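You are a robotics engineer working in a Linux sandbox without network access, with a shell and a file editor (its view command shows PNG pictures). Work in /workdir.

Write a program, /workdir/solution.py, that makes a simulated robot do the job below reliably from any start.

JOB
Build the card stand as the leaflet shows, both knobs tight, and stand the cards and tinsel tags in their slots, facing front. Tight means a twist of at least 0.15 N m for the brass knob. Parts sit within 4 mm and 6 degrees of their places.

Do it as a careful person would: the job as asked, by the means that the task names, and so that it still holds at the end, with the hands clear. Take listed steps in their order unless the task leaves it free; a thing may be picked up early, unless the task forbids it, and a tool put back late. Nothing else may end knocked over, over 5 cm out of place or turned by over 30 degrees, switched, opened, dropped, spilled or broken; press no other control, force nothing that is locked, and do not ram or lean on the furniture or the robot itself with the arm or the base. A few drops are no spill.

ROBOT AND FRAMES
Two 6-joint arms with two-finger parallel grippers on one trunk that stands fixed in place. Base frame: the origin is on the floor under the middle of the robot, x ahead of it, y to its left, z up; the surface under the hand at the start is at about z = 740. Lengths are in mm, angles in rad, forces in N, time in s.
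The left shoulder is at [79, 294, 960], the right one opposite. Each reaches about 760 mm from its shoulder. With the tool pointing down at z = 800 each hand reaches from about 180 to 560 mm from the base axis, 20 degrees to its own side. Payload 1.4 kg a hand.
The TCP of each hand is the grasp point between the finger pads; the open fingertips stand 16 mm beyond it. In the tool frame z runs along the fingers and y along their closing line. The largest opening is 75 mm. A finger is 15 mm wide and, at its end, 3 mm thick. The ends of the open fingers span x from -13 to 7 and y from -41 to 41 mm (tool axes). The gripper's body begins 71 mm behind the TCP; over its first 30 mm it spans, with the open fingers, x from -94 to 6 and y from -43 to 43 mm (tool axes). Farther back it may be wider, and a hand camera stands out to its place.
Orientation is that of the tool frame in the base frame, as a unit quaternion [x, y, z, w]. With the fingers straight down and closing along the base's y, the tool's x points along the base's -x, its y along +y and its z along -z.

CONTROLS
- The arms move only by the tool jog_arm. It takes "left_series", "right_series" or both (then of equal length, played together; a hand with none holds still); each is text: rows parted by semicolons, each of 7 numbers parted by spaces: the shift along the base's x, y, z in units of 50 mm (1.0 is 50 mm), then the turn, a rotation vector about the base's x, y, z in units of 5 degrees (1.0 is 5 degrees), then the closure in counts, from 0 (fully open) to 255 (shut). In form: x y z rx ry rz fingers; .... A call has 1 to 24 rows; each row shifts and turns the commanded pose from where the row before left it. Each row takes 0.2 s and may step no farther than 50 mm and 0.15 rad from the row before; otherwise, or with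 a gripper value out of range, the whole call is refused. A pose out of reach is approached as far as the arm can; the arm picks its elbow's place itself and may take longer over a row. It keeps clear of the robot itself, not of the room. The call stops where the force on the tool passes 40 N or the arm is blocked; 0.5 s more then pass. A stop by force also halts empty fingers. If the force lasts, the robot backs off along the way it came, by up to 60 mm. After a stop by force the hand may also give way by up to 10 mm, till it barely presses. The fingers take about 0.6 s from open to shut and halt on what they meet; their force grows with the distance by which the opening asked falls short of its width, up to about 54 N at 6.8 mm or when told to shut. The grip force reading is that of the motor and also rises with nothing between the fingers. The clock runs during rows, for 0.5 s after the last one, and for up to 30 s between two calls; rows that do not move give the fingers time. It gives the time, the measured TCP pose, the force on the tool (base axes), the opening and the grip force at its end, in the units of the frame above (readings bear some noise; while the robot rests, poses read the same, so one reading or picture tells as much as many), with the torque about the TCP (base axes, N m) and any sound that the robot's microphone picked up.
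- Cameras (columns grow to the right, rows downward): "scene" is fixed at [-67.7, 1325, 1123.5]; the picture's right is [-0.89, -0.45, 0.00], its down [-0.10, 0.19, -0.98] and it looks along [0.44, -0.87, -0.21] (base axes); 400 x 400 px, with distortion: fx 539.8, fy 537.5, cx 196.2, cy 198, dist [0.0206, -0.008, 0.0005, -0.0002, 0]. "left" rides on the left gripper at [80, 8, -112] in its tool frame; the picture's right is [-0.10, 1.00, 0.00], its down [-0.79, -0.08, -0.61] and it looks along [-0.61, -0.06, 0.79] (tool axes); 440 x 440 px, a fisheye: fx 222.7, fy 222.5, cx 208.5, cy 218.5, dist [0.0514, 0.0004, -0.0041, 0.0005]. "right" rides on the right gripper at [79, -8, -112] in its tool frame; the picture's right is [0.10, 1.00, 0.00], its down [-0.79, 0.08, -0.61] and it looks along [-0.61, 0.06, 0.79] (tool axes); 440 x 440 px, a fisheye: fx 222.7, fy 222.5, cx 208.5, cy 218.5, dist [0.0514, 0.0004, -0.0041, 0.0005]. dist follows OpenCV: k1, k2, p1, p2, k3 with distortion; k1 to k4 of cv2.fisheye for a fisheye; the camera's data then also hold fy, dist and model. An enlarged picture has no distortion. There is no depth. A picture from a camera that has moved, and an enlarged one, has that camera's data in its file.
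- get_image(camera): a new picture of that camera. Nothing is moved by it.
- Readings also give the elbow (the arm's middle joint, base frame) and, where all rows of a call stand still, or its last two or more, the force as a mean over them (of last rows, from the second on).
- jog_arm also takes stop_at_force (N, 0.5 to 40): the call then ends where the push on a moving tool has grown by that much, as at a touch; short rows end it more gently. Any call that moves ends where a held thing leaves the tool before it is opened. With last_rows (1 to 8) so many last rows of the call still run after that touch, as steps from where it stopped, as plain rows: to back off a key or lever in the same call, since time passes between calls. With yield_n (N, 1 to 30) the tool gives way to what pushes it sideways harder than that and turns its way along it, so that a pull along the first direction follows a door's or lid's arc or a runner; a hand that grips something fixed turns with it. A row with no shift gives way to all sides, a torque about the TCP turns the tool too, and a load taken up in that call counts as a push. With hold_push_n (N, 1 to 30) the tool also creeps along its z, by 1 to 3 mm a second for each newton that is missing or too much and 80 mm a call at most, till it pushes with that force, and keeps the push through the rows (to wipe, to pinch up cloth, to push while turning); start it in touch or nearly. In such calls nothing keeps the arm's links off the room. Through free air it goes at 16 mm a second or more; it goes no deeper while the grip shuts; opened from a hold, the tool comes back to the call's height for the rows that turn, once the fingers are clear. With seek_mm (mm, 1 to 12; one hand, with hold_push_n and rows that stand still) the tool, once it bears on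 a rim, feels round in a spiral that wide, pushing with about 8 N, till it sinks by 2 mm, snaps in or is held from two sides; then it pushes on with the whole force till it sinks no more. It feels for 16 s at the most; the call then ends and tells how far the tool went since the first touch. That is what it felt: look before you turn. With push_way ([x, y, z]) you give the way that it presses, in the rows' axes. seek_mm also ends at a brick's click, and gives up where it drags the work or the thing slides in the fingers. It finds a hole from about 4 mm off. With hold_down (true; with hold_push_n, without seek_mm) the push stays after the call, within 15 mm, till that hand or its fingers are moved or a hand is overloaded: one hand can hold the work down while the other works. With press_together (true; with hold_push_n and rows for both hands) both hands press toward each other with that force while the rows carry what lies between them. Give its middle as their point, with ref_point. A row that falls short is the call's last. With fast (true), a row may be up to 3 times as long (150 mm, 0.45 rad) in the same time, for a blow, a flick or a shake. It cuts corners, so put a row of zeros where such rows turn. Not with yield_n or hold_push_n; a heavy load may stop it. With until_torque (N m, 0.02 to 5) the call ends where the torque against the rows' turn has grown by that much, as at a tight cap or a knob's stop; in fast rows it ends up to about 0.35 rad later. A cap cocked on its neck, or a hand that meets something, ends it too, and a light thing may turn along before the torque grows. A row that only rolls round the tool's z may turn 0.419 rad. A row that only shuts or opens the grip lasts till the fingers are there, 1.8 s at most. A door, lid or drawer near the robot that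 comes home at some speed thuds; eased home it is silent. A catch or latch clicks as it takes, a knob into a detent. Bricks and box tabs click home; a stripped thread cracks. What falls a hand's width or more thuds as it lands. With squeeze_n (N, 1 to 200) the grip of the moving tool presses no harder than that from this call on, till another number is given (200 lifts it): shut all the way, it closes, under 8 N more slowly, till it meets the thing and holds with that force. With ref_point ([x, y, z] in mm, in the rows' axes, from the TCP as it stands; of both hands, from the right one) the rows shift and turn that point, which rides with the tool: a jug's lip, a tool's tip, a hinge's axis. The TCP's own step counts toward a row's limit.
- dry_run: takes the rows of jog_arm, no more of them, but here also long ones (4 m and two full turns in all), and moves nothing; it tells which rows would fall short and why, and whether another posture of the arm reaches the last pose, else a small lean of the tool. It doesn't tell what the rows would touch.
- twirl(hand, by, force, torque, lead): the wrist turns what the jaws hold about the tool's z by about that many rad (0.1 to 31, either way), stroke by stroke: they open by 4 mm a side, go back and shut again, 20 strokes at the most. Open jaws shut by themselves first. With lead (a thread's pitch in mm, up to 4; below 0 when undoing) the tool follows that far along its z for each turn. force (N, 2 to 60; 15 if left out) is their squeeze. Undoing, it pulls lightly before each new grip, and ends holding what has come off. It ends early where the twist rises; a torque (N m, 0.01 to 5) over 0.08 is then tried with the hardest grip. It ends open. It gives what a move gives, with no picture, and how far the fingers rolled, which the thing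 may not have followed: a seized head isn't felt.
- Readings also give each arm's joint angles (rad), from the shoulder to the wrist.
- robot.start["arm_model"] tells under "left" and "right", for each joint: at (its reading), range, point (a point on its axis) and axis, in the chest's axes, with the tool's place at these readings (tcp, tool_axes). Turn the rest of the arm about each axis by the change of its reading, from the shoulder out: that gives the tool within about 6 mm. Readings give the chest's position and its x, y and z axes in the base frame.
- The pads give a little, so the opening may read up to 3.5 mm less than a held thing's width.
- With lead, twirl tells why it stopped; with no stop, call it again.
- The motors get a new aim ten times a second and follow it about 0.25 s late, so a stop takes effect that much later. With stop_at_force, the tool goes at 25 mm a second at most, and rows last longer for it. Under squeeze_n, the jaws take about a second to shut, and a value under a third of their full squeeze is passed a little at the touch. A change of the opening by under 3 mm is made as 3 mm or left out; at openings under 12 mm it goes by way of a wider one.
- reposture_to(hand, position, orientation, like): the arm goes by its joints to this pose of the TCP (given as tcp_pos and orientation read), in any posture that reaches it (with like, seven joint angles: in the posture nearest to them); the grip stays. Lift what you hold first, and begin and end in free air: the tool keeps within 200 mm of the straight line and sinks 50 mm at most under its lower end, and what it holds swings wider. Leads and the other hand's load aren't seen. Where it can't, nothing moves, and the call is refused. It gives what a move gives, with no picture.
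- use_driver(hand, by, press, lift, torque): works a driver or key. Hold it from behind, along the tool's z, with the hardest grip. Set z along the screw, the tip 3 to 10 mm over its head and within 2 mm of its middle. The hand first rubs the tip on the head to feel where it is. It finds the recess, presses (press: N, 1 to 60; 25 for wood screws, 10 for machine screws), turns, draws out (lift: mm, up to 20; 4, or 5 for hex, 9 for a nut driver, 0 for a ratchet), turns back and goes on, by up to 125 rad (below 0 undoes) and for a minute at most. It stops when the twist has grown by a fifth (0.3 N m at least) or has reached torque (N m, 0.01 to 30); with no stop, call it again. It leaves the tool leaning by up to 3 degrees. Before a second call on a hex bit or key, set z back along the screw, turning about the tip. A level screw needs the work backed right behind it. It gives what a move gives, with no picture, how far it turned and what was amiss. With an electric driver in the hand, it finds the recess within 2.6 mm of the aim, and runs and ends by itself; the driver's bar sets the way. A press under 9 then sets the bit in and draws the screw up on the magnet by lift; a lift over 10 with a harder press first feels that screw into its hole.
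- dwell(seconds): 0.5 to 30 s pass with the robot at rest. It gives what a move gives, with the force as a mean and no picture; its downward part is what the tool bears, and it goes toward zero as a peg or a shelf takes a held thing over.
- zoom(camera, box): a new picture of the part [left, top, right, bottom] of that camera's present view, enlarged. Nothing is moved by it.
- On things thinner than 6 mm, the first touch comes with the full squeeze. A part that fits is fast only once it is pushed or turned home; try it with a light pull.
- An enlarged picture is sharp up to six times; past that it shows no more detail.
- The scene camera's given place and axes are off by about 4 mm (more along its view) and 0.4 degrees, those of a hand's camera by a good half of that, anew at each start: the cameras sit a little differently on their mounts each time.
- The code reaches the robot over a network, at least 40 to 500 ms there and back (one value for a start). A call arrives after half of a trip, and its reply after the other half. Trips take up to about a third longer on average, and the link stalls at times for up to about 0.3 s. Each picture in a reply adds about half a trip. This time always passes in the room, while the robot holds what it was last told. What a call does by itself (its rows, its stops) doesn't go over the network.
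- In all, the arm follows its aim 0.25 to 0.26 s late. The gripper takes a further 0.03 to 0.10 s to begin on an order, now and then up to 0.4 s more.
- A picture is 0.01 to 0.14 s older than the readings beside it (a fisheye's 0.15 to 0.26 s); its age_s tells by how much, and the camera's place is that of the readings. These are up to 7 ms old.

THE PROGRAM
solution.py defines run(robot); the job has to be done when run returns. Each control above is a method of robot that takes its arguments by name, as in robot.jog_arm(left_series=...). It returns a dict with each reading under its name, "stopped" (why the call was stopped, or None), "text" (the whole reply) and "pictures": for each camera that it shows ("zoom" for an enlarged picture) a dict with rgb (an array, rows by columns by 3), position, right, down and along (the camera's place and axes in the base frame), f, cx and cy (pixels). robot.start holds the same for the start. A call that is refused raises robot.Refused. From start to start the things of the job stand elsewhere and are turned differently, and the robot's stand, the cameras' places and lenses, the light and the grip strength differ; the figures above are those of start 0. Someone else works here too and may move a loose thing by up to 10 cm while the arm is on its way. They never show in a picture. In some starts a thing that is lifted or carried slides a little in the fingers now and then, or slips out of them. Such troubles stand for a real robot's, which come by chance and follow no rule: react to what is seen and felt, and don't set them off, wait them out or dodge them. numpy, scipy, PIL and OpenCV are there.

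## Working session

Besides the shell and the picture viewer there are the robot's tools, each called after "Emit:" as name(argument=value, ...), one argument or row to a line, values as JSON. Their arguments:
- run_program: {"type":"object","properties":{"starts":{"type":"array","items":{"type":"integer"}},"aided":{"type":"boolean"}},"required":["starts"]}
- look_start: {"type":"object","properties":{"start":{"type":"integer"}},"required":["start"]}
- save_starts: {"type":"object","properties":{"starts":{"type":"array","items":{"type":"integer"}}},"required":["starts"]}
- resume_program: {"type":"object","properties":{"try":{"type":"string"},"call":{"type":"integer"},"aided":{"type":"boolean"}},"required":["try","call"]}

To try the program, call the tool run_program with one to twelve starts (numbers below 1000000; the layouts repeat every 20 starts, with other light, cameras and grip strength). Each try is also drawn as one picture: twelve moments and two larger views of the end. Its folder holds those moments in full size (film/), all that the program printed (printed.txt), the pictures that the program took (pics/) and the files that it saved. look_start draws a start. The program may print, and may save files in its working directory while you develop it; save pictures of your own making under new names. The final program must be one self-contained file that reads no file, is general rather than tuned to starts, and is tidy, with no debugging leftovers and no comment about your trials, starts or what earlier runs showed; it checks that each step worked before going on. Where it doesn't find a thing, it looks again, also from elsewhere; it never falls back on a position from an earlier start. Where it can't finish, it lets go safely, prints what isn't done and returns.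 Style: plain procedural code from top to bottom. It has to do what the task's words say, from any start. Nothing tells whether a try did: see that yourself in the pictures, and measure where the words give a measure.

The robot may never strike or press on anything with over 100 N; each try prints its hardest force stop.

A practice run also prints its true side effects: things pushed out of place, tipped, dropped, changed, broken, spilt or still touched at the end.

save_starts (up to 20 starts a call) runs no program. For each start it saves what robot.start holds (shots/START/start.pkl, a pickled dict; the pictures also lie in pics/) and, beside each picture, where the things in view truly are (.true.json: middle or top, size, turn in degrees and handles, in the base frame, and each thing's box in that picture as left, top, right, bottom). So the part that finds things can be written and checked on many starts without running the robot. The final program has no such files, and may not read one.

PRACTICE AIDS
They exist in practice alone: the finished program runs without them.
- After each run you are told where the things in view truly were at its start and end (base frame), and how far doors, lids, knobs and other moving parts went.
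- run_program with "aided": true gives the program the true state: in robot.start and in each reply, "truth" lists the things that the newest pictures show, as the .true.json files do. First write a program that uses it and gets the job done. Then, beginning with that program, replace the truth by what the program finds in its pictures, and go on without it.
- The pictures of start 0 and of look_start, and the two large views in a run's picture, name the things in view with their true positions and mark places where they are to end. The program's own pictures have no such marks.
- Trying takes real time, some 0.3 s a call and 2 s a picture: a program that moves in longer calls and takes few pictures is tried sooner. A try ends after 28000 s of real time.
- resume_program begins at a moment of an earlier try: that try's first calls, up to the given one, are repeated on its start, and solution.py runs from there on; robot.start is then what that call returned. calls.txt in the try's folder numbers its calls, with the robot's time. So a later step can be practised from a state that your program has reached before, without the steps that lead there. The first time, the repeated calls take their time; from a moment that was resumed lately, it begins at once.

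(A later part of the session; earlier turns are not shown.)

View /tmp/m/t.png

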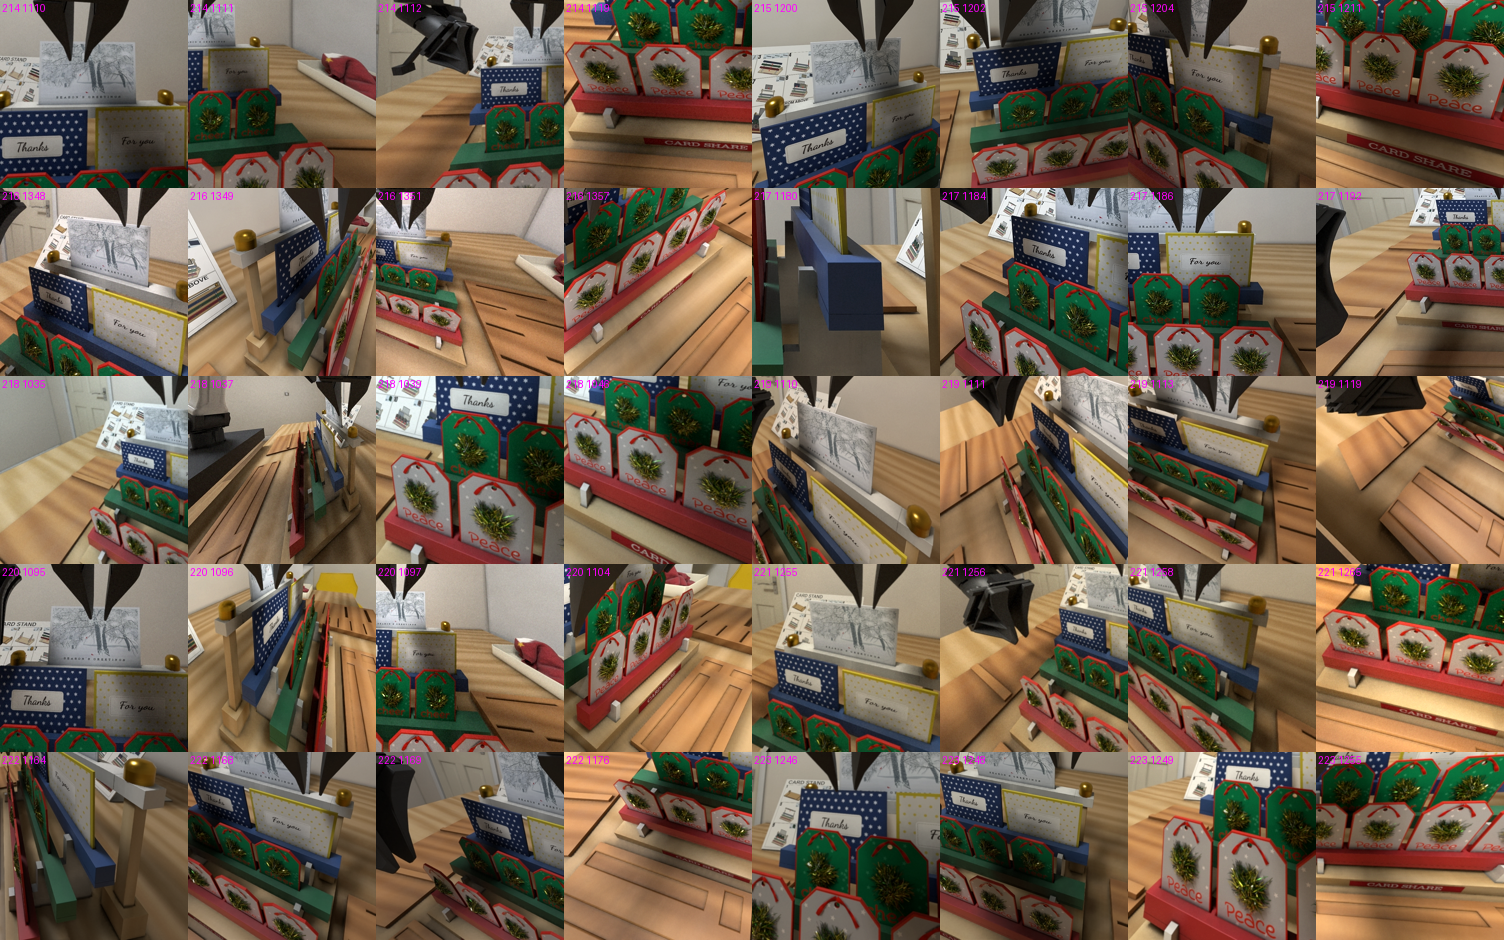

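View /tmp/m/k.png

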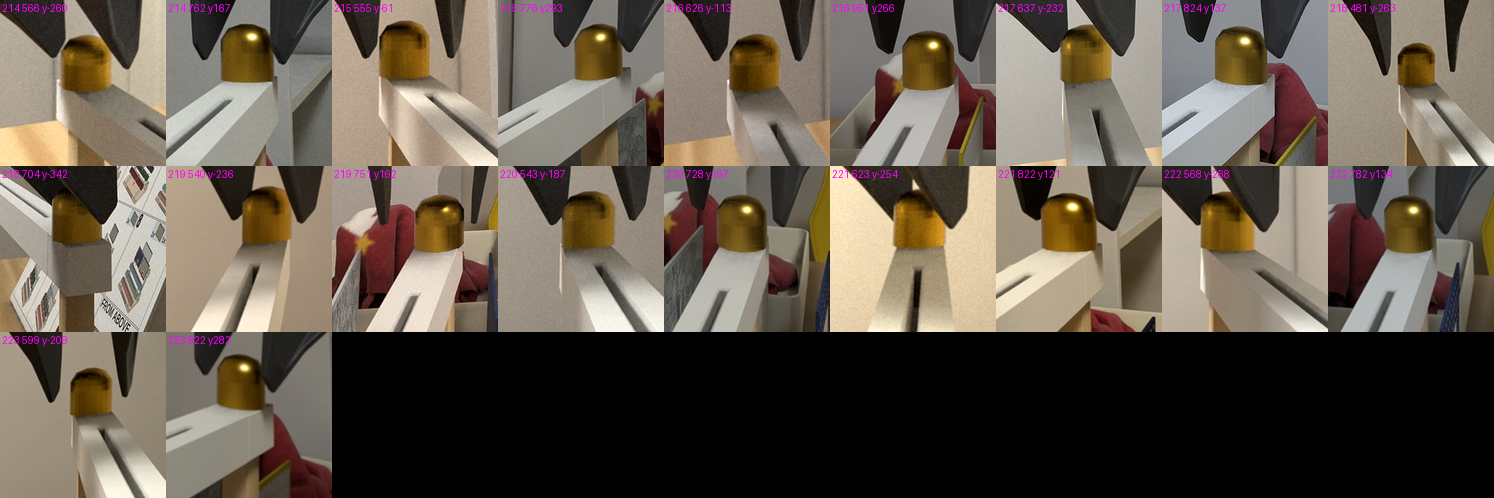

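```bash
cd /workdir; python3 -m py_compile solution.py && echo compiles; grep -nE "^import|^from" solution.py; grep -nE "open\(|pickle|truth|imwrite|\.save\(|np\.load|imread" solution.py; grep -niE "trial|debug|TODO|start [0-9]|run [0-9]" solution.py; for d in runs/069_*; do echo "== $d"; tail -n 4 $d/printed.txt | cut -c1-200; done; ls runs/069_start214
```

```text
compiles
6:import re
7:from functools import lru_cache
8:from itertools import product
9:from types import SimpleNamespace
11:import cv2
12:import numpy as np
13:from scipy.linalg import block_diag
14:from scipy.ndimage import gaussian_filter1d, maximum_filter
15:from scipy.sparse.csgraph import dijkstra
16:from scipy.spatial import ConvexHull
17:from scipy.spatial.transform import Rotation
616:def arm_truth(hand, q):
638:        T, slope[:, now.arms[name].at] = arm_truth(name, q)
927:    T, slope = arm_truth(hand, guess)
== runs/069_start214
The stand is built and all cards and tags are in.
== runs/069_start215
green rail: the green rail is not where it was
base: the red rail had to be pressed down
base: the red rail had to be pressed down
The stand is built and all cards and tags are in.
== runs/069_start216
knob 0: stopped in row 3 (left hand): the held thing left the tool; the commanded pose is now the measured one
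tag 2: no grip on the tag 2
tag 2: no grip on the tag 2
The stand is built and all cards and tags are in.
== runs/069_start217
bar: the left hand does not get to its grip
The stand is built and all cards and tags are in.
== runs/069_start218
The stand is built and all cards and tags are in.
== runs/069_start219
The stand is built and all cards and tags are in.
== runs/069_start220
navy card: the left hand does not get to its grip
The stand is built and all cards and tags are in.
== runs/069_start221
post 1: stopped in row 10 (left hand): the held thing left the tool; the commanded pose is now the measured one
post 1: the left hand does not get to its grip
yellow card: the yellow card does not go in
The stand is built and all cards and tags are in.
== runs/069_start222
The stand is built and all cards and tags are in.
== runs/069_start223
base: the red rail had to be pressed down
The stand is built and all cards and tags are in.
== runs/069_start232
side 0: the left hand did not shut on what it should
side 0: the left hand did not shut on what it should
side 0: the left hand did not shut on what it should
Not done: side 0, side 1, red rail, green rail, blue rail, post 0, post 1, bar, knob 0, knob 1, winter card, navy card, yellow card, tag 0, tag 3, tag 5, tag 1, tag 2, tag 4, tag 6
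== runs/069_start252
knob 1: no grip on the knob 1
knob 1: no grip on the knob 1
knob 1: no grip on the knob 1
Not done: knob 1, winter card, navy card, yellow card, tag 0, tag 3, tag 5, tag 1, tag 2, tag 4, tag 6
calls.txt
film
film.png
pics
printed.txt
solution.py
```

```bash
cd /workdir; grep -n "^def " solution.py | sed -n 1,200p | grep -niE "knob|thread|stud|tight"; awk '/^def knob_gaps/,/^def tighten/' solution.py | head -200
```

```text
48:517:def knob_model():
173:2102:def thread_on(hand, step, recheck):
180:2213:def round_stud(step, grip, angle, height):
183:2242:def round_knob(step):
184:2246:def knob_gaps(step, lifts=(0,)):
185:2265:def leave_knob(hand, step, angle, height):
186:2273:def start_thread(hand, step):
187:2308:def aim_at_knob(hand, step, angle):
188:2321:def tighten(step):
def knob_gaps(step, lifts=(0,)):
    """How far each camera sees the knob stand over the bar, whose end it may have lifted by one of these heights.
    A picture tells little of the depth, so the knob is taken to be where the line of sight passes nearest to the stud."""
    gaps, hole, thing = [], step.supports[0][1], now.things["bar"]
    rest, far_end = thing.pose, shift(0, -hole[1, 3], 0)
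    for camera in HANDS:
        pic, fits = take_picture(camera, round_knob(step)), []
        knob = fit_thing(camera, pic, step.name, extra=spread((2, 2, 3), 2))
        for lift in lifts:
            thing.pose = rest @ far_end @ turn_x(lift / (2 * hole[1, 3]) / DEG) @ inv(far_end)
            fits.append(fit_thing(camera, pic, "bar", extra=spread((2, 2, 3), 0.8)))
        thing.pose, bar = rest, max(fits, key=lambda fit: fit.merit)
        off = (inv(bar.pose) @ knob.pose - hole)[:3, 3]
        sight = unit((inv(bar.pose) @ (knob.pose - pose_of(camera + " camera")))[:3, 3])
        if knob.good and bar.good and knob.weight > 5 and abs(sight[2]) < 0.8:
            gaps.append(off[2] - sight[2] * (off[:2] @ sight[:2]) / (sight[:2] @ sight[:2]))
    return gaps


def leave_knob(hand, step, angle, height):
    """Opens the fingers, circles back to where the wrist has room, and draws the hand off."""
    send({hand: aims_along(hand, [joints_now(hand)])[-1:]}, squeeze_n=200)
    set_opening(hand, 44)
    circle(hand, step, step.grip, angle, 0, height)
    follow(hand, straight(hand, pose_of(hand) @ shift(0, 0, -45)), 0.4)


def start_thread(hand, step):
    """Sets the held knob on its stud and turns it, till a light pull shows that the thread has caught."""
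    name, rim = step.name, step.depth
    for attempt in range(9):
        if attempt % 3 == 0:
            recheck = come_over(hand, step, attempt == 0)
        step.aside, step.aims = spiral(attempt), {0: np.zeros(3)}
        if attempt % 3 == 0 and stroke_range(hand, step, inv(now.things[name].pose))[1] > -35:
            set_down(hand, places_for(step, grips_of("knob")))
            raise Trouble("the %s hand cannot turn the %s in this grip" % (hand, name))
        hover(hand, step, np.eye(4), shift(0, 0, rim + 6), recheck, (0.8, 0.8, 2))
        if lower(hand, step, rim + 5, rim - 2.5, 9, (0, 0)) > rim - 1:       # it stands on the stud's tip: feel round
            lower(hand, step, rim - 2.5, rim - 2.5, 24, (5, 5), push=-0.8 * UP)
        grip = inv(now.things[name].pose)
        step.hand, step.grip = hand, shift(0, 0, 14.5) @ frame(grip[:3, :3]) @ inv(KNOB_PAD)
        last = stroke_range(hand, step, grip)[1]
        circle(hand, step, grip, 0, last, rim - 2, 2)
        loosen(name, play_of(name) / 8)
        for height in (rim + 8, rim + 13):
            circle(hand, step, grip, last, last, height)
            gaps = knob_gaps(step, (0, 5, 10, 15)) or [rim + 2]
            gap = np.mean(gaps) if np.ptp(gaps) < 4 else max(gaps)
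            if abs(gap - rim - 1.5) > 2:
                break
        if gap < rim + 1.5:
            circle(hand, step, grip, last, last, rim - 2)
            put(name, "bar", step.supports[0][1] @ shift(0, 0, rim - 2), spread((1, 1, 1.5), 2))
            now.arms[hand].held = None
            return leave_knob(hand, step, last, rim - 2)
        follow(hand, straight(hand, shift(0, 0, 10) @ pose_of(hand)), 0.3)
        circle(hand, step, grip, last, 0, rim + 17)
        let_sway(step)
    raise Trouble("the %s does not catch the thread" % name)


def aim_at_knob(hand, step, angle):
    """The arm's error changes with its posture, so the hand's own camera tells from close by where to aim at this angle,
    and how much higher, so that the fingertips pass over the bar."""
    pic, thing = take_picture(hand, round_knob(step)), now.things["bar"]
    bar, rest = fit_thing(hand, pic, "bar", True, spread((8, 8, 2), 0.5)), thing.pose
    thing.pose = rest @ step_pose(bar.step)
    knob = fit_thing(hand, pic, step.name, extra=spread((6, 6, 4), 2))
    thing.pose = rest
    seen = np.array([(inv(seat_of(step)) @ pose)[:3, 3] for pose in (bar.pose @ step.supports[0][1], knob.pose)])
    if bar.good and knob.matched > 0.6 and np.linalg.norm(seen[0, :2] - seen[1, :2]) < 5:
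        step.aims[angle] = np.append(seen.mean(0)[:2], np.clip(seen[0, 2] - step.sink - 1, 0, 6))


def tighten(step):
```

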